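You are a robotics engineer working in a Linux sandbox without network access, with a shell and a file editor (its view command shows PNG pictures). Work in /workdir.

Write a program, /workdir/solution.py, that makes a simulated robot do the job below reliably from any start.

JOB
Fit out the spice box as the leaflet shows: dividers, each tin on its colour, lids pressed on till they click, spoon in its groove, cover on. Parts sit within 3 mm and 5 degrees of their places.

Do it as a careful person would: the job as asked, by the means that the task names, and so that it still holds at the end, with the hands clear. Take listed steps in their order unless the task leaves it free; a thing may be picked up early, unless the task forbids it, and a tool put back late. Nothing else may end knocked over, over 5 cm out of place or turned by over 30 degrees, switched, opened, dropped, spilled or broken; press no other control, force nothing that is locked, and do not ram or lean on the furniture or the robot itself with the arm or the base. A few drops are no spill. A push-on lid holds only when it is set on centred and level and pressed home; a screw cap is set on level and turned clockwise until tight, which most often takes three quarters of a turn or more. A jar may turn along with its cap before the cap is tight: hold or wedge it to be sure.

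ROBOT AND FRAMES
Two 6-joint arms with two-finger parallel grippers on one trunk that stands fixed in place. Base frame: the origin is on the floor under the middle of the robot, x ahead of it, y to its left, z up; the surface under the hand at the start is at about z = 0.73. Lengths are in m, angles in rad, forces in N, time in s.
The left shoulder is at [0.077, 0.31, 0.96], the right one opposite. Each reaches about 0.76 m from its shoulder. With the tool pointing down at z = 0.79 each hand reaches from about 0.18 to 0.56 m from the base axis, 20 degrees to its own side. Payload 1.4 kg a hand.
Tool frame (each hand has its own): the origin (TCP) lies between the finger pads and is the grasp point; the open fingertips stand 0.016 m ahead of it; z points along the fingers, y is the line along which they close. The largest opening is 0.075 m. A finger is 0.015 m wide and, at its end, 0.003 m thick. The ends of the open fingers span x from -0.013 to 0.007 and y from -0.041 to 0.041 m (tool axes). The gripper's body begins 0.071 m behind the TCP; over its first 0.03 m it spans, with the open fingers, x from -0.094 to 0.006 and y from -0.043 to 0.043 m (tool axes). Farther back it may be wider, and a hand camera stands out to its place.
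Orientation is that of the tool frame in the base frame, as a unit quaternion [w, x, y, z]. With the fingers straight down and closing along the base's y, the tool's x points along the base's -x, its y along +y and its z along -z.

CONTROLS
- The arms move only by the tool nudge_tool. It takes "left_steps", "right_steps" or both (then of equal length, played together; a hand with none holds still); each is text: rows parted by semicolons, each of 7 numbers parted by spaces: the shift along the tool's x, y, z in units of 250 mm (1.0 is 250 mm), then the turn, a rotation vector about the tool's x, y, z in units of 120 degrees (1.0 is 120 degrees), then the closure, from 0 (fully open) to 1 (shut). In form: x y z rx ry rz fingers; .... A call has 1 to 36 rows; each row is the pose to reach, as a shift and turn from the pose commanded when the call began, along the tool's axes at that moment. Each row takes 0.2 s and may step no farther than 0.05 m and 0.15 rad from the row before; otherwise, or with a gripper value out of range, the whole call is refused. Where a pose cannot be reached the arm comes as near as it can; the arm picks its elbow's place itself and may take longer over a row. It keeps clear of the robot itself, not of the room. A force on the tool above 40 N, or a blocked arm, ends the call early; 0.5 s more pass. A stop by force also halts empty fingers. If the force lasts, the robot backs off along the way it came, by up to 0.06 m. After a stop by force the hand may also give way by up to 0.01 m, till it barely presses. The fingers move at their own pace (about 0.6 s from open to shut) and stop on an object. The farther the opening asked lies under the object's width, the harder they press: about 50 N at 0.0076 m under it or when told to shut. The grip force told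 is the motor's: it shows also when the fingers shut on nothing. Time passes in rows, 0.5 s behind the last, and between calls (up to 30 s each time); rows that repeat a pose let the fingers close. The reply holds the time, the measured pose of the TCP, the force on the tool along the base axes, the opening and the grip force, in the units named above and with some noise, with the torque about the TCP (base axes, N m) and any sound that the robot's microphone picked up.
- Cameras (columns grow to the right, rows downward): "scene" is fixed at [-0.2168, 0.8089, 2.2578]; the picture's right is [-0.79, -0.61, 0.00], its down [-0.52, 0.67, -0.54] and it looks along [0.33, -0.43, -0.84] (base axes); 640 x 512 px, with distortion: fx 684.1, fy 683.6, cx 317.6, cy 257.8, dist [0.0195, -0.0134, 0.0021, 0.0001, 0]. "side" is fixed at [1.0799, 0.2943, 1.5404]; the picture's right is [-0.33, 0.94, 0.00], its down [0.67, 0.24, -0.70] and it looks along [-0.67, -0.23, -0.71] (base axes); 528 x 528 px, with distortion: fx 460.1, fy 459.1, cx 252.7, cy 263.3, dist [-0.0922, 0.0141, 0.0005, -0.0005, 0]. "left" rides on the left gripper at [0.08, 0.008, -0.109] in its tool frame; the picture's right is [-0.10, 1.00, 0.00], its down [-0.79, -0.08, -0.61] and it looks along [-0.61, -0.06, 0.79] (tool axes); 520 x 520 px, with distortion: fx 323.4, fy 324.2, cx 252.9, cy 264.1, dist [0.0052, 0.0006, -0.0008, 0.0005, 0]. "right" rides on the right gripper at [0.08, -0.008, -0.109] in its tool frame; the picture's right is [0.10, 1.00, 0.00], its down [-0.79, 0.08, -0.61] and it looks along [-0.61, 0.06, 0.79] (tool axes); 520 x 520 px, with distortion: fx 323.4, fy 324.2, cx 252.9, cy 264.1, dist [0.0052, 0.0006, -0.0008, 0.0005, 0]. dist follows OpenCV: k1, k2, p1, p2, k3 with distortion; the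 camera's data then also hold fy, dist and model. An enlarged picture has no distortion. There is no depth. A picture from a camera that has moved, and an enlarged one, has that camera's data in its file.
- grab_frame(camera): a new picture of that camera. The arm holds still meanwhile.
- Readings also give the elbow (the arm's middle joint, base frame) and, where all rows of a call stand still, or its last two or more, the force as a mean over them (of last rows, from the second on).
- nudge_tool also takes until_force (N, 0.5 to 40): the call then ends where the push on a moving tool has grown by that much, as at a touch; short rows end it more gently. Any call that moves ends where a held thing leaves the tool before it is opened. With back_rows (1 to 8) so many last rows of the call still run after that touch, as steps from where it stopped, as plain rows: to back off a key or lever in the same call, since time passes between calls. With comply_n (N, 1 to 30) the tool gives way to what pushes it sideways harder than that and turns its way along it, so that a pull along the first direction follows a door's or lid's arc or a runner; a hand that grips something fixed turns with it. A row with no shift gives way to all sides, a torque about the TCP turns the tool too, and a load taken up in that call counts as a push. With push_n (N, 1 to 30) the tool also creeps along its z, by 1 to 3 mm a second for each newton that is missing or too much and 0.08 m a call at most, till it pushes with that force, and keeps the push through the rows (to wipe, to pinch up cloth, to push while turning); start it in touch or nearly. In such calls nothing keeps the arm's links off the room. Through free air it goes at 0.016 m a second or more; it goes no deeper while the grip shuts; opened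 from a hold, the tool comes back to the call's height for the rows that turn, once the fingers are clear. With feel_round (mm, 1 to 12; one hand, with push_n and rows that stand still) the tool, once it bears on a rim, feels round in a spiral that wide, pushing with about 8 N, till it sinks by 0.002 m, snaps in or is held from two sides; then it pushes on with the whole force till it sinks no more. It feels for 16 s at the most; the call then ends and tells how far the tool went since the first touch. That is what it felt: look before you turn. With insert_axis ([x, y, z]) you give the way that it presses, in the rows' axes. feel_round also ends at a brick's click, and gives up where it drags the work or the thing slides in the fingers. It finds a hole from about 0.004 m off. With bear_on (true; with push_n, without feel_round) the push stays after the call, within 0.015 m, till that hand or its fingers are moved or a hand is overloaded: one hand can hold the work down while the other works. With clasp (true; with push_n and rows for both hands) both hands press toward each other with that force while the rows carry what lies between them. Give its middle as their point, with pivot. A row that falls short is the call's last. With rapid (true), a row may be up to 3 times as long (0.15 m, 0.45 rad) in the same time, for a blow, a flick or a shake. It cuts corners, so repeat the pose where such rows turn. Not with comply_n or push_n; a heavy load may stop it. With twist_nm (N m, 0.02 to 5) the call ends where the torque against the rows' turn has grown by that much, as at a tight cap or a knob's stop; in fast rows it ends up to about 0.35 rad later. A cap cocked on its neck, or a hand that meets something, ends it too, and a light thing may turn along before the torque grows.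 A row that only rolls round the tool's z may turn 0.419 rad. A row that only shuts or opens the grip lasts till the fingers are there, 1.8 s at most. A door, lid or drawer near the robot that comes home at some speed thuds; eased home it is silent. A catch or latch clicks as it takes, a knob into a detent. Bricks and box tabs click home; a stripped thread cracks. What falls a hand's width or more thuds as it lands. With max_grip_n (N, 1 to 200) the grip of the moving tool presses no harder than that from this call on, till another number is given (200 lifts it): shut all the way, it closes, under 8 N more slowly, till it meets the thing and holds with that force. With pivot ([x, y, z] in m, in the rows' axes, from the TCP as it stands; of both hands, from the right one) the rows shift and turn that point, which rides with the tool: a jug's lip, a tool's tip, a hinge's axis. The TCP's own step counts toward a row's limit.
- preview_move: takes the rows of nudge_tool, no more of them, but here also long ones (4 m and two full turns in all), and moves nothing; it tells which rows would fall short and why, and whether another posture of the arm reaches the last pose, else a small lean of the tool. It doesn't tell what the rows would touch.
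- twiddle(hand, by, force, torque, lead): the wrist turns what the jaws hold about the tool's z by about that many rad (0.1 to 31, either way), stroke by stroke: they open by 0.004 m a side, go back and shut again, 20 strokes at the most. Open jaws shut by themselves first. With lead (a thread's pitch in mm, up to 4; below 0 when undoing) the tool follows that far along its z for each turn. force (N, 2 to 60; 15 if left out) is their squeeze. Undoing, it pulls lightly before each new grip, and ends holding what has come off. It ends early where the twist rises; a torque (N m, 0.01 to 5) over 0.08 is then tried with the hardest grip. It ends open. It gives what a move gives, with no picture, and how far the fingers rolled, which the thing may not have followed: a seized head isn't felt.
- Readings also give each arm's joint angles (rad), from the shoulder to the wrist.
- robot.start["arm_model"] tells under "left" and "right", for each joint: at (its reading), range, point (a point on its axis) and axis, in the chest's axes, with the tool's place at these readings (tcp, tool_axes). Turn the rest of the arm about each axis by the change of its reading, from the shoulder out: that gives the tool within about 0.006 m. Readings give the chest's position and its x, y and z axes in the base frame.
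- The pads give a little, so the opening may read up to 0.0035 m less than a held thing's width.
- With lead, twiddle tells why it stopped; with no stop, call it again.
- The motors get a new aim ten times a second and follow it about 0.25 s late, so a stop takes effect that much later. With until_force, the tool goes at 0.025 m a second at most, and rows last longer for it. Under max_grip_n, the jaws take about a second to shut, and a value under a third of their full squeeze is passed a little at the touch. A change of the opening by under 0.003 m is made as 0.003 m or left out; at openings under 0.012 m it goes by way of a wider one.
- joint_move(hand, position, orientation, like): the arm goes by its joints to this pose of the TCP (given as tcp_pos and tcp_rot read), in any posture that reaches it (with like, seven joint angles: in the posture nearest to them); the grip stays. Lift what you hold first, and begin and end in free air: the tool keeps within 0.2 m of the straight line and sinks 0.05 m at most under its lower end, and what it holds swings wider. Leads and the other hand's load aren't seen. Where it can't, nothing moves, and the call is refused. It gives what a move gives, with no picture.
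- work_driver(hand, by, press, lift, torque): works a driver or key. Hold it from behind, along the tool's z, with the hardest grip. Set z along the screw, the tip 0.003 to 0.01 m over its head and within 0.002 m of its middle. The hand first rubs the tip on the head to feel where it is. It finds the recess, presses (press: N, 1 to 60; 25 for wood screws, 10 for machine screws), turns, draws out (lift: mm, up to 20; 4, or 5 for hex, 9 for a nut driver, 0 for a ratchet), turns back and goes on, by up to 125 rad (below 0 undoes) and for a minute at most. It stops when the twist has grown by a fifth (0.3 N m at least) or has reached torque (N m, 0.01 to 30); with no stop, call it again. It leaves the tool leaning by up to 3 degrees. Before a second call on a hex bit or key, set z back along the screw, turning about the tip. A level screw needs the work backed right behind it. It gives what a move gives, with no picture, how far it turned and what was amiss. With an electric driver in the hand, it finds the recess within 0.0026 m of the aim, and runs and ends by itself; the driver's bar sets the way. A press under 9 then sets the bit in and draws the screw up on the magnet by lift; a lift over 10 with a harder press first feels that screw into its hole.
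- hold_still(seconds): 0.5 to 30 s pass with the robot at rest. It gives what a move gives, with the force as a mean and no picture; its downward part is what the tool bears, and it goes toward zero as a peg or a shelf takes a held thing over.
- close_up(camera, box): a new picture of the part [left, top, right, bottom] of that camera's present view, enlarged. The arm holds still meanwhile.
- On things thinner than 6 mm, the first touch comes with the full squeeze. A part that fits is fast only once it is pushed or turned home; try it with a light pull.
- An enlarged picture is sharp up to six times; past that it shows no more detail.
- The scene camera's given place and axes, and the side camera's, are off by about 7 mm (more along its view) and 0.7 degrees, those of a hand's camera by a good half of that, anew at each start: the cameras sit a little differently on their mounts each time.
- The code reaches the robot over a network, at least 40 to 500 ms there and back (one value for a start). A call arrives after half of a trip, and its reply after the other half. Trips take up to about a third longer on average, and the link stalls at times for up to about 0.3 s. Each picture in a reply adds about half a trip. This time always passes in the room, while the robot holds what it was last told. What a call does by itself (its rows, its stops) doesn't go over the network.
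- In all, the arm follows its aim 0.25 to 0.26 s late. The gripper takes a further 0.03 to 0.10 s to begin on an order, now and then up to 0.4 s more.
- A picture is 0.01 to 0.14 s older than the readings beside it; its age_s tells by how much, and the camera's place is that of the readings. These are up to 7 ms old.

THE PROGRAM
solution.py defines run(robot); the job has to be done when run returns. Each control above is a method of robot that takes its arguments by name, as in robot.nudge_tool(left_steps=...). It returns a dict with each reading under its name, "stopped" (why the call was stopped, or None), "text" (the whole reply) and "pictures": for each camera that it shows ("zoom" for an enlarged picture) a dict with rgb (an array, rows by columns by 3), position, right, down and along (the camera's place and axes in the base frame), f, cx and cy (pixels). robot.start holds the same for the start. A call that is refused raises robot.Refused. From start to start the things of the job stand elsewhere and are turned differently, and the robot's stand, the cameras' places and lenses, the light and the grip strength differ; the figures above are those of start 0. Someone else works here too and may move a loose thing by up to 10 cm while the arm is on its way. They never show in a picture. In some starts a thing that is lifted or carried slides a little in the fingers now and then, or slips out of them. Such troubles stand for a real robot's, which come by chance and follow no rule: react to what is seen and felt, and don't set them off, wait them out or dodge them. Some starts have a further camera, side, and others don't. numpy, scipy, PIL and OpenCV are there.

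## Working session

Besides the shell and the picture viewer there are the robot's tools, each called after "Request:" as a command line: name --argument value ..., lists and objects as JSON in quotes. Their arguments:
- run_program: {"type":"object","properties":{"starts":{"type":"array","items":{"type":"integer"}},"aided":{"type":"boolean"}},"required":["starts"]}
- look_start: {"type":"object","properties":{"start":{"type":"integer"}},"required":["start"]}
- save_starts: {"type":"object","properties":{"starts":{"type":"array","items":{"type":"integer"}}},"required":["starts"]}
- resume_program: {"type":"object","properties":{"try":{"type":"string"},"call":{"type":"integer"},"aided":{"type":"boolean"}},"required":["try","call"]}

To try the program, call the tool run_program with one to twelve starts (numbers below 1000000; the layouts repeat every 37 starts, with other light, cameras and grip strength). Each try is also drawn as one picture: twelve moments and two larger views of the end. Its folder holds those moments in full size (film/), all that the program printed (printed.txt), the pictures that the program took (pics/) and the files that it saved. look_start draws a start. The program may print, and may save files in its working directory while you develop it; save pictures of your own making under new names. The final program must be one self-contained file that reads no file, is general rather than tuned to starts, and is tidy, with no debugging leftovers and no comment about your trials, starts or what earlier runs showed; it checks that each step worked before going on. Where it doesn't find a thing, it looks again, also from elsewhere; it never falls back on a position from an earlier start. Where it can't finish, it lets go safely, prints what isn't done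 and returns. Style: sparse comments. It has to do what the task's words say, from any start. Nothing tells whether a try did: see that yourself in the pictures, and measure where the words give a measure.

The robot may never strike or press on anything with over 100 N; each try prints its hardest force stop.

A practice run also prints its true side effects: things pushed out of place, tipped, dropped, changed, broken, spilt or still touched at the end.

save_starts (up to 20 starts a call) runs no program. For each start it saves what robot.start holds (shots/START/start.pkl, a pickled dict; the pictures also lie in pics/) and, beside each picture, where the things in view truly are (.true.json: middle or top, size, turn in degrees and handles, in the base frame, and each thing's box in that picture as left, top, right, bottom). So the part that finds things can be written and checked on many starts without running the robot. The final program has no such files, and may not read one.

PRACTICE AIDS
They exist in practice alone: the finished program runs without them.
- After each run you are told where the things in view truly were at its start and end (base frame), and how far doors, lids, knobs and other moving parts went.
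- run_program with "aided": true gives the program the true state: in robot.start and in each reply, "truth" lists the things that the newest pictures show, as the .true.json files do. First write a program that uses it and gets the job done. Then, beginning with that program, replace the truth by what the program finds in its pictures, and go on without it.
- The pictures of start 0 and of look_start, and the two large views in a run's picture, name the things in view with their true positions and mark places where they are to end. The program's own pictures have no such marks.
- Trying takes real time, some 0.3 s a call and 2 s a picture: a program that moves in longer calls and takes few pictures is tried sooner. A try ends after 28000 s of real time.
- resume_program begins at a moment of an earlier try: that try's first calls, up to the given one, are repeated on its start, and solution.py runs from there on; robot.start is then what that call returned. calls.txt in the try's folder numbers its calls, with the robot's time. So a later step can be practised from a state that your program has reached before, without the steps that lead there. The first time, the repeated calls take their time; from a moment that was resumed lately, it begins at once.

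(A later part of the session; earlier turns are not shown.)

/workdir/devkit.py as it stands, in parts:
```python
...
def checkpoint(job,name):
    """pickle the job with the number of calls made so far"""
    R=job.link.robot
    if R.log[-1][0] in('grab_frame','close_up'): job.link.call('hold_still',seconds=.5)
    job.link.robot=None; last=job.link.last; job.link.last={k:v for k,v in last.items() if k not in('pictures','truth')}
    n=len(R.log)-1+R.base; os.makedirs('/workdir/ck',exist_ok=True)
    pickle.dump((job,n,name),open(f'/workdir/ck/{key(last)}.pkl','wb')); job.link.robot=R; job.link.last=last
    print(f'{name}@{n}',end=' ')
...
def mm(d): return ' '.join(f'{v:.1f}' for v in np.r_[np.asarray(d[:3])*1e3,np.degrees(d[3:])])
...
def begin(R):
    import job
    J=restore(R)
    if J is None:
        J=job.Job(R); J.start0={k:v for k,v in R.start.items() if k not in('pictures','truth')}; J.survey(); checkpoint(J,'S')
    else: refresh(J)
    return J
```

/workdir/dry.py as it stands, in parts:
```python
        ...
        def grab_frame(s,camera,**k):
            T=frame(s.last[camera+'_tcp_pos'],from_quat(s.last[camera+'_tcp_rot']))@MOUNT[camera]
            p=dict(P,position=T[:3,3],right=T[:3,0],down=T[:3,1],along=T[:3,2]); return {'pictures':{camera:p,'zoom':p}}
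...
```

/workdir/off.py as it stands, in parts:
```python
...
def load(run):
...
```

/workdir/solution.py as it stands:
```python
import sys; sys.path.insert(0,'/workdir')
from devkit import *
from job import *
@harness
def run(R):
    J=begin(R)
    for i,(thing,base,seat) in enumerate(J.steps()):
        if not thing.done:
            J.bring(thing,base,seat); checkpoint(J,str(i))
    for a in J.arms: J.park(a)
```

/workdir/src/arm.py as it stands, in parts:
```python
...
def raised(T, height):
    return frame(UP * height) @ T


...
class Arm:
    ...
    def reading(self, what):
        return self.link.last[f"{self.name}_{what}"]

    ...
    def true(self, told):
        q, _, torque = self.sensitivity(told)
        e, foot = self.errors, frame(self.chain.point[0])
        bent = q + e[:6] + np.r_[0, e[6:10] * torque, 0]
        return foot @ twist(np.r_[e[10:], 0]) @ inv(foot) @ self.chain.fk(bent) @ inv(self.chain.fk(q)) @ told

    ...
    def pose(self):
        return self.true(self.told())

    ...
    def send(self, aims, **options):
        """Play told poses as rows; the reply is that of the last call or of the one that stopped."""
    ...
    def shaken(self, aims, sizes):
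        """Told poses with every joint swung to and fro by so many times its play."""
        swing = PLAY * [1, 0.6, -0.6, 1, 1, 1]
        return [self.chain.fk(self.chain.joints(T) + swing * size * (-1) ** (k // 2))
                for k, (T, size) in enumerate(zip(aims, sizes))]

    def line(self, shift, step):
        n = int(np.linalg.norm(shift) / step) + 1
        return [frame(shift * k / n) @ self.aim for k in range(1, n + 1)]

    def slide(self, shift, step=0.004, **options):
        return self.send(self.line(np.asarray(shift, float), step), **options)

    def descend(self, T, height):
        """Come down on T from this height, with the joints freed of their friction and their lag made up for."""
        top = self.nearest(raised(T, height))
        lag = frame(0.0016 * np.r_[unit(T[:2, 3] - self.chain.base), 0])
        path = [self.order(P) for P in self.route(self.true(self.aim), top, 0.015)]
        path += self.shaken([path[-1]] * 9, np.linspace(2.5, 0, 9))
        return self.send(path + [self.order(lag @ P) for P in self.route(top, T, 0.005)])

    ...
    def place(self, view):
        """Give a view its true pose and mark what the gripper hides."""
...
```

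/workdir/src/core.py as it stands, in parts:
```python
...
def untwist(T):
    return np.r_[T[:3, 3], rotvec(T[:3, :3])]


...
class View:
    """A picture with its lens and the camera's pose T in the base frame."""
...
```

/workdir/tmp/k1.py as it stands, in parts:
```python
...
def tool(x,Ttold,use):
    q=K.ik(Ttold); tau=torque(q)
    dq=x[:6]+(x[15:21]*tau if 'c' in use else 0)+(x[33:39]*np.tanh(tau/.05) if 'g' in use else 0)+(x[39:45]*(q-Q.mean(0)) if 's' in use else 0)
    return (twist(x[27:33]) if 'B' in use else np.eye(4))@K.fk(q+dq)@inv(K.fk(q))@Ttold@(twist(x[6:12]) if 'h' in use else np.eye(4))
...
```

```bash
cd /workdir && rm -f ck/*.pkl; cat off.py dv.py dry.py tmp/tile.py py; ls runs | tail -30
```

```text
"""offline access to recorded runs"""
import sys; sys.path.insert(0,'/workdir')
from dv import *
from arm import *
from find import *
class Stub:
    Refused=Exception
def load(run):
    log=pickle.load(open(run+'/log.pkl','rb')); r=Stub(); r.start=log[0][2]; L=Link(r); A={h:Arm(L,h) for h in('left','right')}
    fs=sorted(glob.glob(run+'/pics/*.png')); V=[]; last=r.start
    def mk(f,h,n):
        v=View(loadpic(f)); v.arm=A[h]; v.opening=last[h+'_opening']; v.name=f.split('/')[-1][:-4]; v.n=n; v.last=last; A[h].place(v); V.append(v)
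    for h in A: mk(run+f'/pics/000_{h}.png',h,0)
    fs=[f for f in fs if '/000_' not in f]; T={}
    for n,(name,k,rep,t) in enumerate(log):
        if 'left_tcp_pos' in rep: last=rep
        if name in('grab_frame','close_up'):
            f=fs.pop(0)
            if k['camera'] in A: mk(f,k['camera'],n)
        for t in rep.get('truth',[]):
            if not any(np.linalg.norm(np.subtract(o['centre'],t['centre']))<.005 for o in T.get(t['name'],[])): T.setdefault(t['name'],[]).append(t)
    return A,V,T,log
def boxT(T):
    b=T['spice box'][0]; return flat(*b['centre'][:2],.74,np.radians(b['yaw']))@flat(0,.01825)
RUNS=sorted(glob.glob('/workdir/runs/01[12]_start*'))
from calib import *
def calib_run(run,verbose=False):
    A,V,T,log=load(run); S=[]; fits=[]
    for h,a in A.items():
        vs=[v for v in V if v.arm is a]
        sup=find_mount(a,[v for v in vs if v.opening>.07][:7])
        for v in vs: a.place(v)
        for v in vs[:12]:
            f=sight_box(v,(.25,.7,-.1,.35))
            if f: S.append((v,inv(v.T)@f.T,f.info)); fits.append(f)
            if verbose: print(v.name,f and (round(f.support,2),f.count))
    B=fits[0].T; B,m=calibrate(list(A.values()),S,flat(*B[:2,3],.74,yaw_of(B)))
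    for v in V: v.arm.place(v)
    return A,V,T,log,B,m,S
def loadcal(run):
    A,V,T,log=load(run); c,B,S=pickle.load(open(run+'/cal.pkl','rb'))
    for h,a in A.items(): a.errors,a.mount=c[h]
    for v in V: v.arm.place(v)
    G=B@inv(boxT(T))
    return A,V,T,B,G
def poseT(t,G,z=.73): 
    P=G@flat(*t['centre'][:2],z,np.radians(t['yaw'])); return flat(*P[:2,3],z,yaw_of(P))
TINS={'cinnamon tin':'red','ginger tin':'yellow','cardamom tin':'green','fennel tin':'blue','pepper tin':'black','cloves tin':'purple'}
from job import *
def ckjob(name,n=-1):
    L=[pickle.load(open(f,'rb')) for f in sorted(glob.glob('/workdir/ck/*.pkl'),key=__import__('os').path.getmtime)]
    return [l[0] for l in L if l[2]==name][n]
def viewof(f,arm,opening):
    v=View(loadpic(f)); v.arm=arm; v.opening=opening; arm.place(v); return v
import sys; sys.path.insert(0,'/workdir/src')
from core import *
import json, glob, pickle
np.set_printoptions(precision=4,suppress=True,linewidth=170)
def loadpic(f):
    p=json.load(open(f[:-4]+'.json')); p['rgb']=cv2.imread(f)[:,:,::-1].copy(); return p
def show(ims,out='tmp/a.jpg',cols=3,W=600):
    U=[]
    H=max(int(im.shape[0]*W/im.shape[1]) for im in ims)
    for im in ims:
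        sc=W/im.shape[1]; im=cv2.resize(np.clip(im,0,255).astype(np.uint8),(W,int(im.shape[0]*sc)),interpolation=cv2.INTER_AREA if sc<1 else cv2.INTER_CUBIC)
        if im.ndim==2: im=np.dstack([im]*3)
        t=np.zeros((H,W,3),np.uint8); t[:im.shape[0]]=im; U.append(t)
    while len(U)%cols: U.append(np.zeros((H,W,3),np.uint8))
    cv2.imwrite('/workdir/'+out,np.vstack([np.hstack(U[i:i+cols]) for i in range(0,len(U),cols)])[:,:,::-1],[cv2.IMWRITE_JPEG_QUALITY,92])
def dots(im,uv,col=(0,255,0),s=1,r=1):
    for u in np.asarray(uv).reshape(-1,2):
        if np.all(np.abs(u)<5000): cv2.circle(im,(int((u[0]+.5)*s*8-4),int((u[1]+.5)*s*8-4)),int(r*8),col,-1,cv2.LINE_AA,3)

def drawfit(f,s=2,views=None,crop=True,gamma=.8):
    out=[]; k=0
    for t in f.traces:
        im=cv2.resize((255*(t.view.img/255)**gamma).astype(np.uint8),None,fx=s,fy=s,interpolation=cv2.INTER_CUBIC)
        g=f.good[k:k+len(t.P)]; k+=len(t.P); uv=t.view.project(apply(f.T,t.P))
        dots(im,uv[g],(0,255,0),s,1); dots(im,uv[~g],(255,0,255),s,1)
        if crop:
            c=(uv.min(0)+uv.max(0))/2*s; h=np.ptp(uv,axis=0).max()*s/2+25
            im=cv2.getRectSubPix(im,(int(2*h),int(2*h)),tuple(map(float,c)))
        out.append(im)
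    return out
"""dry run of solution.py on a recorded survey, with a perfect arm and perfect fits: finds plain bugs"""
import sys; sys.path.insert(0,'/workdir')
from off import *; import devkit, job, fit, things, runpy, os, time
def make(run):
    A,V,T,B,G=loadcal(run); log=pickle.load(open(run+'/log.pkl','rb')); s=Stub(); s.start=log[0][2]; J=Job(s); W=J.world
    for a in J.arms: a.errors,a.mount=A[a.name].errors,A[a.name].mount
    vs=[v for v in V if v.n==0 or v.opening<.01]+[v for v in V if v.n and v.opening>.07][::2]
    W.box.put(B); W.find_room(vs); P=Plan(vs); J.bare=P.bare()
    for t in [W.cover,W.rack,*sorted(W.tins.values(),key=lambda t:'black' in t.name),*W.lids,W.spoon]: W.locate(t,P)
    J.start0=s.start; J.link.robot=None; return J
def dry(J):
    P=loadpic('/workdir/runs/012_start0/pics/018_left.png')
    class Fake:
        Refused=KeyboardInterrupt; start=dict(J.link.last); last=dict(J.link.last,stopped=None,text=''); width=0
        def put(s,h,T):
            q=np.zeros(7); q[JOINTS]=[a for a in J.arms if a.name==h][0].chain.joints(T)
            s.last=dict(s.last,**{h+'_tcp_pos':list(T[:3,3]),h+'_tcp_rot':to_quat(T[:3,:3]),h+'_joint angles':list(q)})
        def nudge_tool(s,**k):
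            for h in('left','right'):
                if h+'_steps' in k:
                    r=np.array(k[h+'_steps'].split(';')[-1].split(),float); s.put(h,frame(s.last[h+'_tcp_pos'],from_quat(s.last[h+'_tcp_rot']))@twist(r[:6]*ROW))
                    s.last[h+'_opening']=max(.075*(1-r[6]),Fake.width); s.last['text']='click'*('push_n' in k)
            return s.last
        def hold_still(s,**k): return s.last
        def preview_move(s,**k): return {'text':'every row is in reach'}
        def joint_move(s,hand,position,orientation,like): s.put(hand,frame(position,from_quat(orientation))); return s.last
        def grab_frame(s,camera,**k):
            T=frame(s.last[camera+'_tcp_pos'],from_quat(s.last[camera+'_tcp_rot']))@MOUNT[camera]
            p=dict(P,position=T[:3,3],right=T[:3,0],down=T[:3,1],along=T[:3,2]); return {'pictures':{camera:p,'zoom':p}}
        close_up=grab_frame
    pick=Job.pick
    def p2(s,trip): Fake.width=trip.grasp.width-.001; return pick(s,trip)
    def fake(s,views,shape,guess,sigma,*a,**k): assert len(sigma)==6; s.T,s.support,s.count,s.spread,s.info=guess,1.,100,np.full(6,1e-4),np.eye(6)*1e8
    def beg(R): J.link.robot=R; devkit.refresh(J); return J
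    init=Fit.__init__; Job.pick=p2; Fit.__init__=fake; devkit.checkpoint=lambda *a:None; devkit.begin=beg
    os.chdir('/workdir/tmp'); open('notes.txt','w'); t0=time.time(); runpy.run_path('/workdir/solution.py')['run'](Fake())
    print(' '.join(l.split()[0][:3]+':'+(lambda w:w[0][0].upper()+w[1][0]+w[5])(l[max(l.find(' left '),l.find(' right ')):].split()) for l in open('notes.txt') if ' cost ' in l),'%.0fs'%(time.time()-t0))
    Job.pick=pick; Fit.__init__=init
if __name__=='__main__':
    for n in sys.argv[1:] or ['0']:
        f=f'/workdir/tmp/dry{n}.pkl'
        if not os.path.exists(f): pickle.dump(make([r for r in RUNS if r.endswith('start'+n)][0]),open(f,'wb'))
        print(n,end=' '); dry(pickle.load(open(f,'rb')))
import sys, cv2, numpy as np
out=sys.argv[1]; cols=int(sys.argv[2]); W=int(sys.argv[3]); fs=sys.argv[4:]
T=[]
for f in fs:
    im=cv2.imread(f); sc=W/max(im.shape[:2]); im=cv2.resize(im,None,fx=sc,fy=sc,interpolation=cv2.INTER_AREA if sc<1 else cv2.INTER_CUBIC)
    T.append((im,f))
H=max(t.shape[0] for t,_ in T)
U=[]
for im,f in T:
    t=np.zeros((H,W,3),np.uint8); t[:im.shape[0],:im.shape[1]]=im[:H,:W]
    cv2.putText(t,f.split('/')[-1][:-4],(3,15),0,0.5,(0,255,255),1); U.append(t)
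while len(U)%cols: U.append(np.zeros((H,W,3),np.uint8))
cv2.imwrite(out,np.vstack([np.hstack(U[i:i+cols]) for i in range(0,len(U),cols)]))
#!/bin/bash
cd /workdir; PYTHONPATH=$PYTHONPATH:/workdir:/workdir/src exec python "$@"
002_start1
004_start4
005_start4
006_start4
007_start4
008_start4
009_start4
010_start4
011_start11
011_start31
012_start0
012_start1
012_start12
012_start13
012_start18
012_start20
012_start21
012_start23
012_start3
012_start8
013_start0
013_start3
014_start0
015_start0
016_start0
017_start0
018_start0
019_start0
```

Request:
run_program --starts '[0,3]' --aided false

```text
start 0: the program ran to its end; ended at 199 s after 97 calls; force stops 0; side effects: spice long is still touched; picture: runs/020_start0/film.png
truly, at the start (base frame, m): spice box middle [0.515, 0.132, 0.749], turned -97.0 degrees; long divider middle [0.387, 0.411, 0.749], turned -75.0 degrees; short divider middle [0.355, 0.402, 0.749], turned -75.0 degrees; short divider middle [0.322, 0.393, 0.749], turned -75.0 degrees; cardamom tin middle [0.441, -0.033, 0.751], turned -157.0 degrees; ginger tin middle [0.277, -0.081, 0.751], turned -19.0 degrees; cinnamon tin middle [0.477, -0.176, 0.751], turned -102.0 degrees; cloves tin middle [0.352, -0.193, 0.751], turned 137.0 degrees; pepper tin middle [0.421, -0.284, 0.751], turned -115.0 degrees; fennel tin middle [0.362, -0.037, 0.751], turned 23.0 degrees; steel spice spoon middle [0.339, 0.245, 0.733], turned 124.0 degrees; spice box cover middle [0.528, 0.37, 0.768], turned -88.0 degrees; tin lid middle [0.555, -0.028, 0.742], turned 154.0 degrees; tin lid middle [0.39, -0.114, 0.742], turned -167.0 degrees; tin lid middle [0.335, -0.327, 0.742], turned -169.0 degrees; tin lid middle [0.687, -0.237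, 0.742], turned -78.0 degrees
truly, at the end (base frame, m): spice box middle [0.515, 0.132, 0.749], turned -97.0 degrees; long divider middle [0.534, 0.129, 0.777], turned 83.0 degrees; short divider middle [0.354, 0.402, 0.749], turned -75.0 degrees; short divider middle [0.321, 0.393, 0.749], turned -75.0 degrees; cardamom tin middle [0.441, -0.033, 0.751], turned -157.0 degrees; ginger tin middle [0.277, -0.081, 0.751], turned -19.0 degrees; cinnamon tin middle [0.477, -0.176, 0.751], turned -102.0 degrees; cloves tin middle [0.352, -0.193, 0.751], turned 137.0 degrees; pepper tin middle [0.421, -0.284, 0.751], turned -115.0 degrees; fennel tin middle [0.362, -0.037, 0.751], turned 23.0 degrees; steel spice spoon middle [0.339, 0.245, 0.733], turned 124.0 degrees; spice box cover middle [0.528, 0.37, 0.768], turned -88.0 degrees; tin lid middle [0.555, -0.028, 0.742], turned 154.0 degrees; tin lid middle [0.39, -0.114, 0.742], turned -167.0 degrees; tin lid middle [0.335, -0.327, 0.742], turned -169.0 degrees; tin lid middle [0.687, -0.237, 0.742], turned -78.0 degrees
S@40     ~~~~~~~^^^^^^^^^^^^^^^^^
  File "/workdir/src/job.py", line 202, in bring
    getattr(self, "set_" + thing.kind)(trip, base, seat)
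    ~~~~~~~~~~~~~~~~~~~~~~~~~~~~~~~~~~^^^^^^^^^^^^^^^^^^
  File "/workdir/src/job.py", line 260, in set_divider
    raise Trouble(f"the {thing.name} does not go into its slots")
arm.Trouble: the long divider does not go into its slots

start 3: the program ran to its end; ended at 172 s after 86 calls; force stops 0; side effects: spice long is still touched; picture: runs/020_start3/film.png
truly, at the start (base frame, m): spice box middle [0.477, 0.09, 0.749], turned -90.0 degrees; long divider middle [0.389, 0.352, 0.749], turned -81.0 degrees; short divider middle [0.356, 0.347, 0.749], turned -81.0 degrees; short divider middle [0.322, 0.342, 0.749], turned -81.0 degrees; cardamom tin middle [0.448, -0.384, 0.751], turned -5.0 degrees; ginger tin middle [0.326, -0.01, 0.751], turned -125.0 degrees; cinnamon tin middle [0.435, -0.19, 0.751], turned 177.0 degrees; cloves tin middle [0.312, -0.254, 0.751], turned -123.0 degrees; pepper tin middle [0.381, -0.107, 0.751], turned -37.0 degrees; fennel tin middle [0.463, -0.259, 0.751], turned 92.0 degrees; steel spice spoon middle [0.486, -0.057, 0.733], turned 163.0 degrees; spice box cover middle [0.551, 0.431, 0.768], turned -178.0 degrees; tin lid middle [0.338, -0.38, 0.742], turned -9.0 degrees; tin lid middle [0.54, -0.2, 0.742], turned -116.0 degrees; tin lid middle [0.532, -0.352, 0.742], turned -12.0 degrees; tin lid middle [0.599, -0.091, 0.742], turned -86.0 degrees
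truly, at the end (base frame, m): spice box middle [0.477, 0.09, 0.749], turned -90.0 degrees; long divider middle [0.491, 0.093, 0.776], turned 89.0 degrees; short divider middle [0.356, 0.347, 0.749], turned -82.0 degrees; short divider middle [0.322, 0.342, 0.749], turned -82.0 degrees; cardamom tin middle [0.448, -0.384, 0.751], turned -5.0 degrees; ginger tin middle [0.326, -0.01, 0.751], turned -125.0 degrees; cinnamon tin middle [0.435, -0.19, 0.751], turned 177.0 degrees; cloves tin middle [0.312, -0.254, 0.751], turned -123.0 degrees; pepper tin middle [0.381, -0.107, 0.751], turned -37.0 degrees; fennel tin middle [0.463, -0.259, 0.751], turned 92.0 degrees; steel spice spoon middle [0.486, -0.057, 0.733], turned 163.0 degrees; spice box cover middle [0.551, 0.431, 0.768], turned -178.0 degrees; tin lid middle [0.338, -0.38, 0.742], turned -9.0 degrees; tin lid middle [0.54, -0.2, 0.742], turned -116.0 degrees; tin lid middle [0.532, -0.352, 0.742], turned -12.0 degrees; tin lid middle [0.599, -0.091, 0.742], turned -86.0 degrees
S@40     ~~~~~~~^^^^^^^^^^^^^^^^^
  File "/workdir/src/job.py", line 202, in bring
    getattr(self, "set_" + thing.kind)(trip, base, seat)
    ~~~~~~~~~~~~~~~~~~~~~~~~~~~~~~~~~~^^^^^^^^^^^^^^^^^^
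  File "/workdir/src/job.py", line 260, in set_divider
    raise Trouble(f"the {thing.name} does not go into its slots")
arm.Trouble: the long divider does not go into its slots
```

View /workdir/start0/pics/000_side.png

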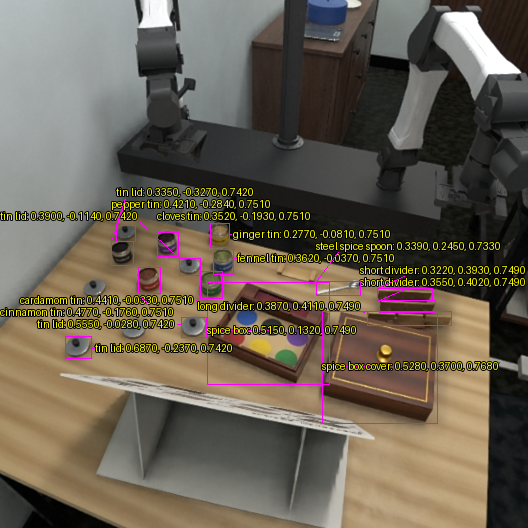

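```bash
cd /workdir && cat runs/020_start0/notes.txt; echo; cat runs/020_start3/notes.txt; ls runs/020_start0/pics | tail -12
```

```text
survey ['cov61', 'rac61', 'spo84', 'red56', 'yel40', 'gre62', 'blu62', 'bla47', 'pur48', 'lid89', 'lid85', 'lid83', 'lid81', 'lid80', 'lid73']
long divider left final cost 0.24 lean 0 t 74.9 call 41
 rack 0.79 343
 seen 0.92 223 -0.7 0.1 -0.2 -0.0 -0.0 -0.1
 trim 2 0.2 -0.1 -1.1 0.1
 grip 0.0041 50.0
 in hand 0.95 78 0.2 -0.3 -1.5 -0.4 -0.2 0.2
 box 0.85 466 0.8 -0.1 -1.6 0.1 -0.1 -0.1
 in hand 0.9 74 0.3 -0.3 -1.0 -0.4 -0.4 0.1
 box 0.86 457 -0.5 0.3 0.2 0.1 0.0 0.1
 trim 6 -1.0 -0.6 -1.7 0.0
 sink 0.02 -4.4 -1.2 23.1 -0.4 1.5 0.7 [-6.7, 1.6, 3.8]
 sink 0.009 -3.6 -1.0 14.7 -0.4 1.0 0.7 [1.1, -1.1, 7.4]
 in hand 0.87 72 -1.7 -0.5 0.4 -0.4 0.7 0.3
 box 0.92 487 -1.2 0.3 -0.6 -0.0 -0.0 0.2
 trim 1 0.1 -0.5 -5.0 -0.1
 sink 0.02 0.1 -0.3 20.0 -0.3 0.9 -0.3 [4.4, -1.4, 0.8]
 sink 0.009 -1.5 -0.5 16.1 0.1 1.5 -0.2 [4.8, -3.7, 11.1]
 in hand 0.83 69 -2.5 -0.4 1.3 -0.4 1.1 0.3
 box 0.88 496 0.5 -0.3 0.5 0.0 0.0 -0.0
 trim 5 0.1 -0.2 -2.0 -0.1
 sink 0.02 -2.2 -0.7 21.0 -0.7 0.8 0.6 [0.2, -0.2, 1.4]
 sink 0.009 -3.5 -1.7 16.4 -0.5 0.8 0.9 [-7.8, 1.1, 9.8]
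 in hand 0.87 72 -3.4 -0.2 3.2 -0.4 1.5 0.3
 box 0.88 498 -0.0 0.0 -0.2 0.0 -0.0 -0.0
 trim 6 -1.5 0.2 -2.7 0.2
 sink 0.02 -1.0 0.5 20.6 -0.3 0.7 -0.0 [7.9, -3.1, 2.0]
 sink 0.009 -1.4 -0.1 18.1 -0.2 0.6 -0.0 [2.5, -1.3, 12.3]
 in hand 0.88 73 -4.2 -0.2 3.0 -0.4 1.8 0.4
 box 0.89 498 0.9 -0.1 -0.3 -0.0 -0.0 -0.1
 trim 4 0.3 0.2 -2.2 0.0
 sink 0.02 -1.2 0.2 22.5 -0.5 -0.3 -0.4 [-8.2, 4.4, 0.8]
 sink 0.009 -1.8 -1.7 18.6 -0.3 0.2 0.1 [1.6, 0.6, 11.3]

survey ['cov41', 'rac61', 'spo83', 'red52', 'yel57', 'gre55', 'blu66', 'bla47', 'pur50', 'lid86', 'lid80', 'lid80', 'lid78', 'lid76', 'lid69']
long divider left final cost 0.16 lean 0 t 64.9 call 41
 rack 0.81 346
 seen 0.86 208 -0.5 0.1 -0.2 -0.0 -0.0 -0.1
 trim 1 -0.2 0.5 -0.0 0.0
 grip 0.0038 55.8
 in hand 0.88 72 0.6 -0.3 -0.4 -0.6 -0.4 0.0
 box 0.85 461 -0.2 0.6 -0.7 -0.0 0.1 0.0
 in hand 0.88 72 0.7 -0.4 -0.1 -0.6 -0.7 -0.1
 box 0.85 447 1.4 -0.3 0.1 0.0 -0.0 -0.1
 trim 4 -0.2 -0.2 -0.6 -0.0
 sink 0.02 -1.2 2.0 23.1 0.1 -0.2 -0.5 [-4.6, 2.6, 0.7]
 sink 0.009 -0.9 2.1 15.2 0.3 0.0 -0.7 [-0.9, -2.4, 7.3]
 in hand 0.9 72 0.4 -0.5 2.5 -0.6 0.5 -0.0
 box 0.88 464 -0.7 0.3 0.1 -0.0 -0.0 0.1
 trim 6 0.0 -0.6 -3.5 -0.2
 sink 0.02 1.0 1.0 19.7 -0.1 1.1 -0.4 [-3.1, 1.1, 0.1]
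 sink 0.009 0.2 1.5 16.6 0.3 1.4 -0.6 [-5.7, 3.9, 9.9]
 in hand 0.87 69 0.3 -0.5 3.1 -0.6 0.8 0.0
 box 0.84 436 0.3 -0.1 -0.1 -0.0 0.1 0.0
 trim 1 -0.2 -0.0 -4.0 0.1
 sink 0.02 1.2 0.0 22.7 -0.5 -0.2 0.4 [-7.7, 4.4, -0.4]
 sink 0.009 -1.4 -0.7 17.6 -0.2 0.6 0.7 [2.1, -4.2, 14.5]
 in hand 0.86 68 -0.2 -0.4 3.8 -0.6 1.3 0.1
 box 0.84 437 -0.0 -0.2 -0.1 0.0 0.0 -0.0
 trim 1 -0.1 0.3 -2.3 -0.1
 sink 0.02 1.8 0.9 22.2 -0.3 0.0 -0.5 [-6.3, 4.1, 1.3]
 sink 0.009 -0.3 0.7 18.5 -0.2 0.5 -0.4 [-4.2, 0.8, 12.6]
 in hand 0.89 70 -1.0 -0.3 5.0 -0.6 1.5 0.1
 box 0.87 489 0.0 -0.1 0.2 -0.0 -0.0 -0.1
 trim 1 -0.0 -0.4 -4.2 -0.1
 sink 0.02 -2.8 -5.8 22.4 -1.4 0.6 -0.3 [-8.4, 3.9, 1.2]
 sink 0.009 -3.5 -5.7 18.9 -1.5 0.9 -0.4 [-6.0, 1.9, 16.5]
064_left.json
064_left.png
066_left.json
066_left.png
080_left.json
080_left.png
087_left.json
087_left.png
099_left.json
099_left.png
112_left.json
112_left.png
```

```bash
cd /workdir && ls runs/020_start0 runs/020_start0/film; cat runs/019_start0/printed.txt | head -40; ./py tmp/tile.py tmp/a.jpg 3 520 runs/020_start0/pics/0{52,54,56,64}_left.png runs/020_start0/pics/112_left.png 2>&1 | tail -1; ls runs/020_start0/pics/*.png | tail -12
```

```text
runs/020_start0:
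calls.txt
film
film.png
log.pkl
notes.txt
pics
printed.txt
solution.py

runs/020_start0/film:
00_0s.png
01_11s.png
02_23s.png
03_43s.png
04_56s.png
05_70s.png
06_94s.png
07_113s.png
08_131s.png
09_159s.png
10_179s.png
11_199s.png
restored, off by 0.0002
['stopped', 'text', 'every row is in reach', 'pictures'] every row is in reach
step 8.4s z [-0.8 -2.4 -2.5 -2.5 -2.5 -2.4 -2.4 -2.3 -2.3 -2.3 -2.2 -2.2 -2.2 -1.8] end [-1.7  0.7 -1.8 -0.1  0.7 -0.1]
smooth 8.4s z [-2.3 -2.2 -2.2 -2.2 -2.2 -2.2 -2.2 -2.1 -2.1 -2.1 -2.1 -2.1 -2.1 -1.9] end [-1.4 -0.4 -1.9 -0.1  0.7 -0.2]
dither2 8.3s z [-0.3 -0.4 -0.4 -0.4 -0.4 -0.4 -0.4 -0.4 -0.4 -0.4 -0.4 -0.4 -0.4 -0.3] end [-0.9 -0.3 -0.3 -0.1  0.1 -0.2]
dither4 8.4s z [-2.  -2.2 -2.1 -2.1 -2.1 -2.1 -2.2 -2.1 -2.1 -2.  -2.  -2.  -2.  -1.6] end [-0.9  0.1 -1.6  0.   0.4  0.2]
step 8.3s z [-1.6 -2.8 -2.7 -2.7 -2.7 -2.7 -2.6 -2.6 -2.6 -2.6 -2.6 -2.6 -2.5 -2.1] end [-4.  -0.9 -2.1 -0.4  0.7 -0.7]
smooth 8.3s z [-2.  -1.9 -1.9 -1.9 -1.9 -1.8 -1.8 -1.8 -1.8 -1.8 -1.8 -1.8 -1.8 -1.8] end [-2.9 -0.9 -1.8 -0.4  0.7 -0.6]
dither2 8.3s z [ 0.4 -0.1 -1.1 -1.1 -1.1 -1.2 -1.2 -1.2 -1.2 -1.2 -1.3 -1.3 -1.3 -1. ] end [-1.2 -0.3 -1.  -0.1  0.3  0.1]
dither4 8.3s z [0.9 0.7 0.7 0.7 0.7 0.7 0.7 0.6 0.6 0.6 0.6 0.5 0.5 0.4] end [ 0.5 -0.9  0.4  0.  -0.   0.1]
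AttributeError: 'NoneType' object has no attribute 'shape'
runs/020_start0/pics/039_right.png
runs/020_start0/pics/042_right.png
runs/020_start0/pics/044_right.png
runs/020_start0/pics/047_right.png
runs/020_start0/pics/050_right.png
runs/020_start0/pics/054_left.png
runs/020_start0/pics/064_left.png
runs/020_start0/pics/066_left.png
runs/020_start0/pics/080_left.png
runs/020_start0/pics/087_left.png
runs/020_start0/pics/099_left.png
runs/020_start0/pics/112_left.png
```

View /workdir/runs/020_start0/film.png

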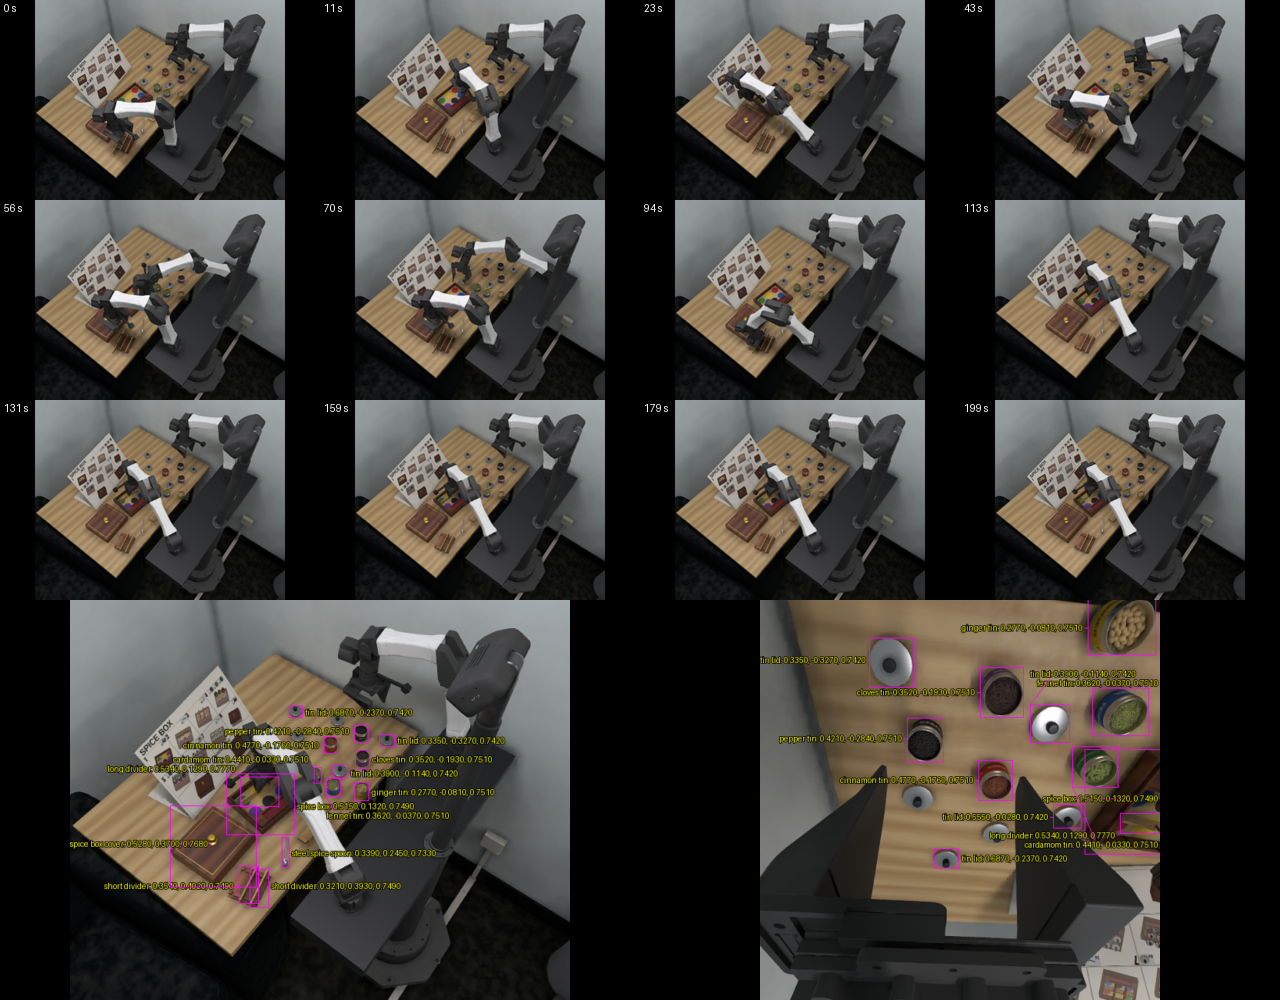

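```bash
cd /workdir && ./py tmp/tile.py tmp/a.jpg 3 520 runs/020_start0/pics/{064,066,112}_left.png; tail -50 runs/020_start0/calls.txt | cut -c1-150 | sed -n 1,22p; ./py - <<'E'
import pickle
L=pickle.load(open('runs/020_start0/log.pkl','rb'))
for n in range(52,66):
    name,k,r,t=L[n]
    print(n,name,r.get('t'),r.get('left_tcp_pos'),r.get('left_wrist_force'),r.get('left_opening'),r.get('stopped'), len(k.get('left_steps','').split(';')))
print(L[62][2]['text'])
E
```

```text
48 106.9 s nudge_tool
49 107.9 s nudge_tool
50 108.2 s grab_frame
51 111.5 s nudge_tool
52 111.8 s grab_frame
53 113.1 s nudge_tool
54 114.3 s nudge_tool
55 115.5 s nudge_tool
56 116.6 s nudge_tool
57 117.8 s nudge_tool
58 119.0 s nudge_tool
59 122.7 s nudge_tool
60 126.1 s nudge_tool
61 128.3 s nudge_tool
62 131.4 s nudge_tool
63 131.7 s grab_frame
64 133.1 s nudge_tool
65 137.0 s nudge_tool
66 140.4 s nudge_tool
67 142.6 s nudge_tool
68 145.7 s nudge_tool
69 146.0 s grab_frame
52 grab_frame None None None None None 1
53 nudge_tool 113.1 [0.5394, 0.1379, 0.8072] [-8.7, 3.9, 0.6] 0.0041 None 2
54 nudge_tool 114.3 [0.5346, 0.1414, 0.8045] [-1.5, 0.0, -0.8] 0.0041 None 2
55 nudge_tool 115.5 [0.5365, 0.139, 0.8043] [5.5, -2.1, 0.0] 0.0041 None 2
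56 nudge_tool 116.6 [0.5357, 0.1397, 0.8026] [9.5, -4.1, -0.8] 0.0041 None 2
57 nudge_tool 117.8 [0.5398, 0.1375, 0.8064] [-1.2, 1.4, 0.7] 0.0041 None 2
58 nudge_tool 119.0 [0.5374, 0.14, 0.8056] [2.6, -1.3, 0.7] 0.0041 None 2
59 nudge_tool 122.7 [0.5355, 0.1432, 0.7962] [-6.7, 1.6, 3.8] 0.0041 None 15
60 nudge_tool 126.1 [0.5356, 0.1426, 0.7876] [1.1, -1.1, 7.4] 0.0041 None 13
61 nudge_tool 128.3 [0.5355, 0.1428, 0.8049] [2.0, -0.9, -2.2] 0.0041 None 7
62 nudge_tool 131.4 [0.5366, 0.1392, 0.8091] [-1.9, 0.4, 2.1] 0.0041 None 12
63 grab_frame None None None None None 1
64 nudge_tool 133.1 [0.5367, 0.1391, 0.8068] [-8.7, 3.5, 0.9] 0.0041 None 2
65 nudge_tool 137.0 [0.5366, 0.1386, 0.7907] [4.4, -1.4, 0.8] 0.0041 None 16
t: 131.4
left_tcp_pos: [0.5366, 0.1392, 0.8091]
left_tcp_rot: [0.022, 0.76, 0.65, 0.015]
left_wrist_force: [-1.9, 0.4, 2.1]
left_moment: [0.04, 0.01, 0.04]
left_opening: 0.0041
left_grip_force: 50.4
left_joint angles: [0.412, 1.061, 0.0, 0.906, 1.121, 1.58, -1.314]
left_elbow: [0.2889, 0.2, 1.089]
right_tcp_pos: [0.354, -0.2518, 0.9678]
right_tcp_rot: [0.004, 0.002, 1.0, 0.008]
right_wrist_force: [1.2, -0.1, 0.3]
right_moment: [0.02, -0.05, -0.07]
right_opening: 0.0751
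right_grip_force: 0.0
right_joint angles: [0.134, 0.255, 0.0, 1.583, 1.293, 1.557, 0.138]
right_elbow: [0.1461, -0.2879, 1.2148]
left joints allow a turn about the tool's z of: [0.698, -0.873]
chest position: [-0.0001, -0.0001, 0.9599]
chest axes: [[1.0, 0.0, 0.0], [0.0, 1.0, 0.0], [0.0, 0.0, 1.0]]
```

View /workdir/tmp/a.jpg

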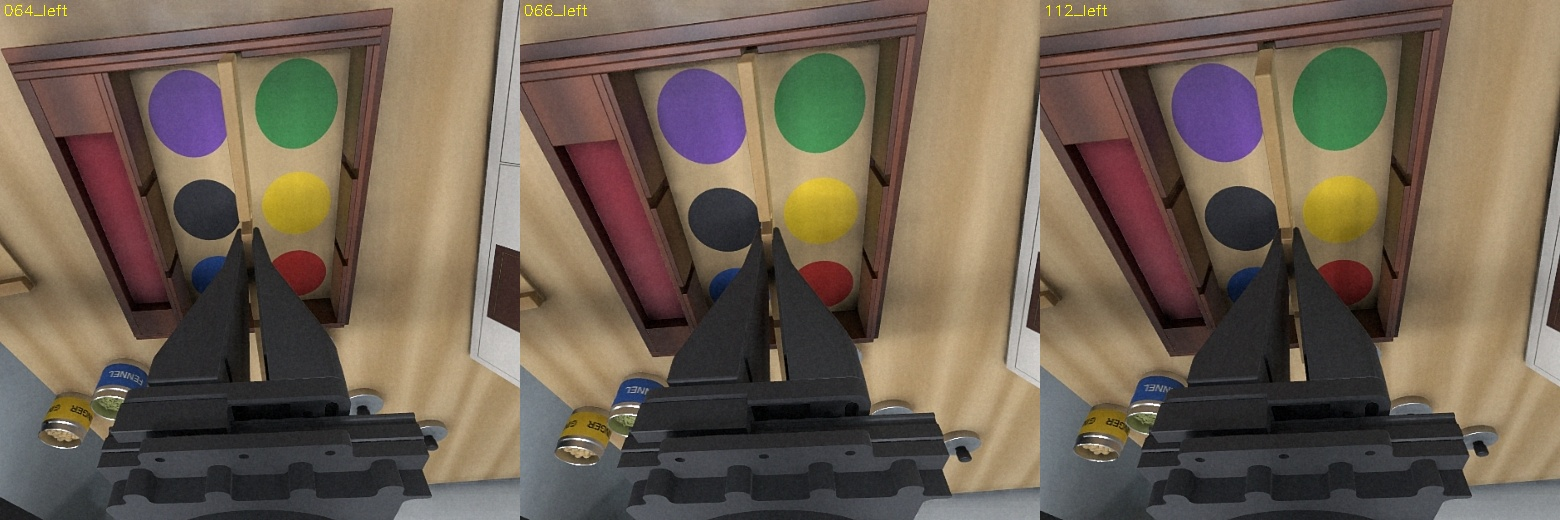

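```bash
cd /workdir && ./py - <<'E'
import pickle
L=pickle.load(open('runs/020_start0/log.pkl','rb'))
for n in range(86,len(L)):
    name,k,r,t=L[n]
    print(n,name,r.get('t'),r.get('left_tcp_pos'),r.get('left_wrist_force'),r.get('left_opening'),r.get('stopped'), len(k.get('left_steps','').split(';')))
for run in ('015','016','017','018'):
    print(run); print(open(f'runs/{run}_start0/printed.txt').read()[:1800])
E
```

```text
86 nudge_tool 175.9 [0.5368, 0.1379, 0.7886] [7.9, -3.1, 2.0] 0.0041 None 15
87 nudge_tool 179.3 [0.5362, 0.1384, 0.7861] [2.5, -1.3, 12.3] 0.0041 None 13
88 nudge_tool 181.5 [0.5379, 0.1373, 0.7996] [0.1, -0.1, -3.7] 0.0041 None 7
89 nudge_tool 184.6 [0.5364, 0.1372, 0.8027] [-0.3, 1.0, 2.3] 0.0041 None 12
90 grab_frame None None None None None 1
91 nudge_tool 186.2 [0.5365, 0.1367, 0.8016] [-9.3, 3.7, 0.9] 0.0041 None 2
92 nudge_tool 187.4 [0.536, 0.1366, 0.8015] [0.1, 0.6, 1.7] 0.0041 None 2
93 nudge_tool 188.6 [0.5359, 0.1363, 0.8016] [4.3, -1.3, 1.2] 0.0041 None 2
94 nudge_tool 189.8 [0.5358, 0.1356, 0.8009] [1.6, -1.1, 1.2] 0.0041 None 2
95 nudge_tool 193.2 [0.5365, 0.137, 0.7901] [-8.2, 4.4, 0.8] 0.0041 None 13
96 nudge_tool 196.6 [0.5344, 0.1376, 0.7864] [1.6, 0.6, 11.3] 0.0041 None 13
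97 nudge_tool 198.8 [0.537, 0.1362, 0.7996] [0.6, -0.1, -4.0] 0.0041 None 7
015
restored, off by 0.0003
grasp 0.2 0.0 [-18.   0.  28.]
rack 0.8005952380952381 269 -0.5 2.2 1.2 -0.1 -0.1 0.1
div 0.7282608695652174 134 -0.7 0.1 -0.1 -0.0 -0.0 0.0
at grasp -0.4 -0.8 -0.0 0.2 -0.1 -0.2
opening 0.0041 50.5 -0.3 -0.8 -0.1 0.2 -0.1 -0.1
[above@59] 
016
restored, off by 0.0002
plain (0, 0, 0) from 1.2 1.9 33.6 0.2 -0.1 -0.3 -> -1.2 -2.6 27.5 -0.1 0.1 -0.2 dF [-5.6  1.1  1.6] stopped in row 9 (left hand): the force on the tool changed by as much as was asked; the commanded pose now lies on the row's line, as far along as the tool got held -0.3 -0.1 -0.1 0.3 0.1 -0.0
t: 139.3
left_tcp_pos: [0.534, 0.1411, 0.7989]
left_tcp_rot: [0.02, 0.76, 0.649, 0.008]
left_wrist_force: [-3.1, 1.4, 2.2]
left_moment: [-0.06, -0.01, 0.01]
left_opening: 0.0041
left_grip_force: 49.8
left_joint angles: [0.408, 1.066, 0.0, 0.935, 1.096, 1.567, -1.319]
left_elbow: [0.291, 0.2002, 1.088]
right_tcp_pos: [0.3528, -0.
plain (0, 1, 0) from 1.0 2.1 34.1 0.3 -0.0 -0.1 -> -0.1 3.9 27.4 0.5 0.2 -0.1 dF [-15.9   6.3   0.7] stopped in row 9 (left hand): the force on the tool changed by as much as was asked; the commanded pose now lies on the row's line, as far along as the tool got held -0.3 -0.2 -0.1 0.3 0.1 -0.1
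plain (1, 0, 0) from 1.5 0.7 31.6 -0.2 -0.1 -0.2 -> -0.7 -2.1 26.2 -0.2 0.5 -0.1 dF [-15.7   6.7   1.1] stopped in row 11 (left hand): the force on the tool changed by as much as was asked; the commanded pose now lies on the row's line, as far along as the tool got held -0.4 -0.2 -0.3 0.3 0.0 -0.2
plain (0, 2, 0) from -1.1 -1.7 28.7 -0.9 0.1 -0.0 -> 0.0 0.2 14.7 -0.0 -0.1 -0.1 dF [-3.3  1.9  2.4] None held -0.3 -0.2 -0.4 0.3 -0.0 -0.2
wob (0, 0, 0) from 0.8 0.3 32.3 0.2 0.0 0.0 -> 1.4 3.9 17.9 0.9 -0.6 0.4 dF [12.3 -5.6  4.2] None held -0.3 -0.2 -0.3 0.3 -0.0 -0.2
wob (0, 1, 0) from 0.8 -0.3 30.9 -0.5 0.1 -0.4 -> 1.0 5.0 16.5 1.1 -0.4 0.1 dF [-13.9   5.7  -0.6] None held -0.9 -0.2 -0.9 0.3 -0.1 -0.3
wob (1, 0, 0) from 3.1 5.2 35.6 1.0 -0.2 -0.2 -> 0.9 -1.2 14.6 0.1 -0.4 0.3 dF [ 6.9 -3.   1.1] None held -0.6 -0.3 -1.4 0.3 -0.3 -0.5
wob (0, 0, 0
017
restored, off by 0.0002

018
restored, off by 0.0002
joint_move [ 4.6  0.8  0.5 -0.2 -1.2 -0. ] 127.1 
A1 0 [1.46 0.44 1.81 0.09 0.34 0.09]
A2 0 [1.65 0.42 1.53 0.14 0.35 0.14]
A3 0 [1.36 0.54 1.61 0.06 0.27 0.13]
B 0 [1.5  1.09 1.85 0.16 0.28 0.14]
B 1 [1.15 0.87 1.52 0.15 0.29 0.19]
B 2 [1.15 0.63 1.3  0.17 0.18 0.25]
B 3 [1.56 0.85 1.32 0.13 0.36 0.17]
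B 4 [1.74 0.77 1.85 0.15 0.49 0.11]
plain [1.93 0.63 2.01 0.14 0.44 0.12] [-1.85 -0.34  0.73  0.    0.4  -0.02]
ff [1.63 0.47 1.5  0.08 0.34 0.1 ] [-1.56 -0.28 -1.07 -0.02  0.29 -0.01]
dither [1.71 0.58 1.52 0.09 0.35 0.12] [-0.84 -0.31 -0.18 -0.04  0.11 -0.07]
```

```bash
cd /workdir && cat > solution.py <<'E'
import sys; sys.path.insert(0,'/workdir')
from devkit import *
from job import *
@harness
def run(R):
    J=begin(R); W=J.world; box=W.box; thing=W.dividers[0]
    trip=J.plan(thing,box.T@SEATS[0]); seat=inv(box.T)@trip.target; arm=trip.arm
    J.pick(trip)
    view,T=J.hover(trip,box.T@seat,.05); J.see_box(view,(thing.shape,T))
    J.trip,J.seat=trip,seat; checkpoint(J,'H')
    def meas(tag):
        r=R.grab_frame(camera=arm.name); view=View(r['pictures'][arm.name]); view.arm,view.opening=arm,arm.reading('opening'); arm.place(view)
        tr={t['name']:t for t in r.get('truth',[])}
        a=untwist(inv(box.T@seat)@arm.pose()@trip.held)
        f=Fit([view],thing.shape,view.tool@trip.held,[.003,.0005,.003,.004,.03,.004],reach=(.003,.0015,.0008),faint=.03)
        b=Fit([view],box.shape,box.T,[.01,.01,.01,.05,.05,.05],[(thing.shape,f.T)],reach=(.008,.005,.003,.0015,.001))
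        print(tag,'aim %.1f'%(1e3*(arm.true(arm.aim)@trip.held)[2,3]-740),'read',mm(a),'| cam',mm(untwist(inv(b.T@seat)@f.T)),'| slip',mm(untwist(inv(view.tool@trip.held)@f.T)[[0,1,2,4]]),'| F',arm.reading('wrist_force'),[ (round(t['centre'][2]*1e3,1)) for n,t in tr.items() if n in('long divider','spice box')])
    goal,foot=box.T@seat@inv(trip.held),trip.held[:3,3]
    meas('hover')
    arm.descend(raised(goal,.034),.008); meas('desc')
    for k in range(10):
        path=arm.line(-UP*.004,.001); arm.send(arm.shaken(path,np.full(len(path),1.5))+path[-1:]); meas(str(k))
    for k in range(3):
        arm.slide(UP*.012); meas('up')
E
```

```text
(no output)
```

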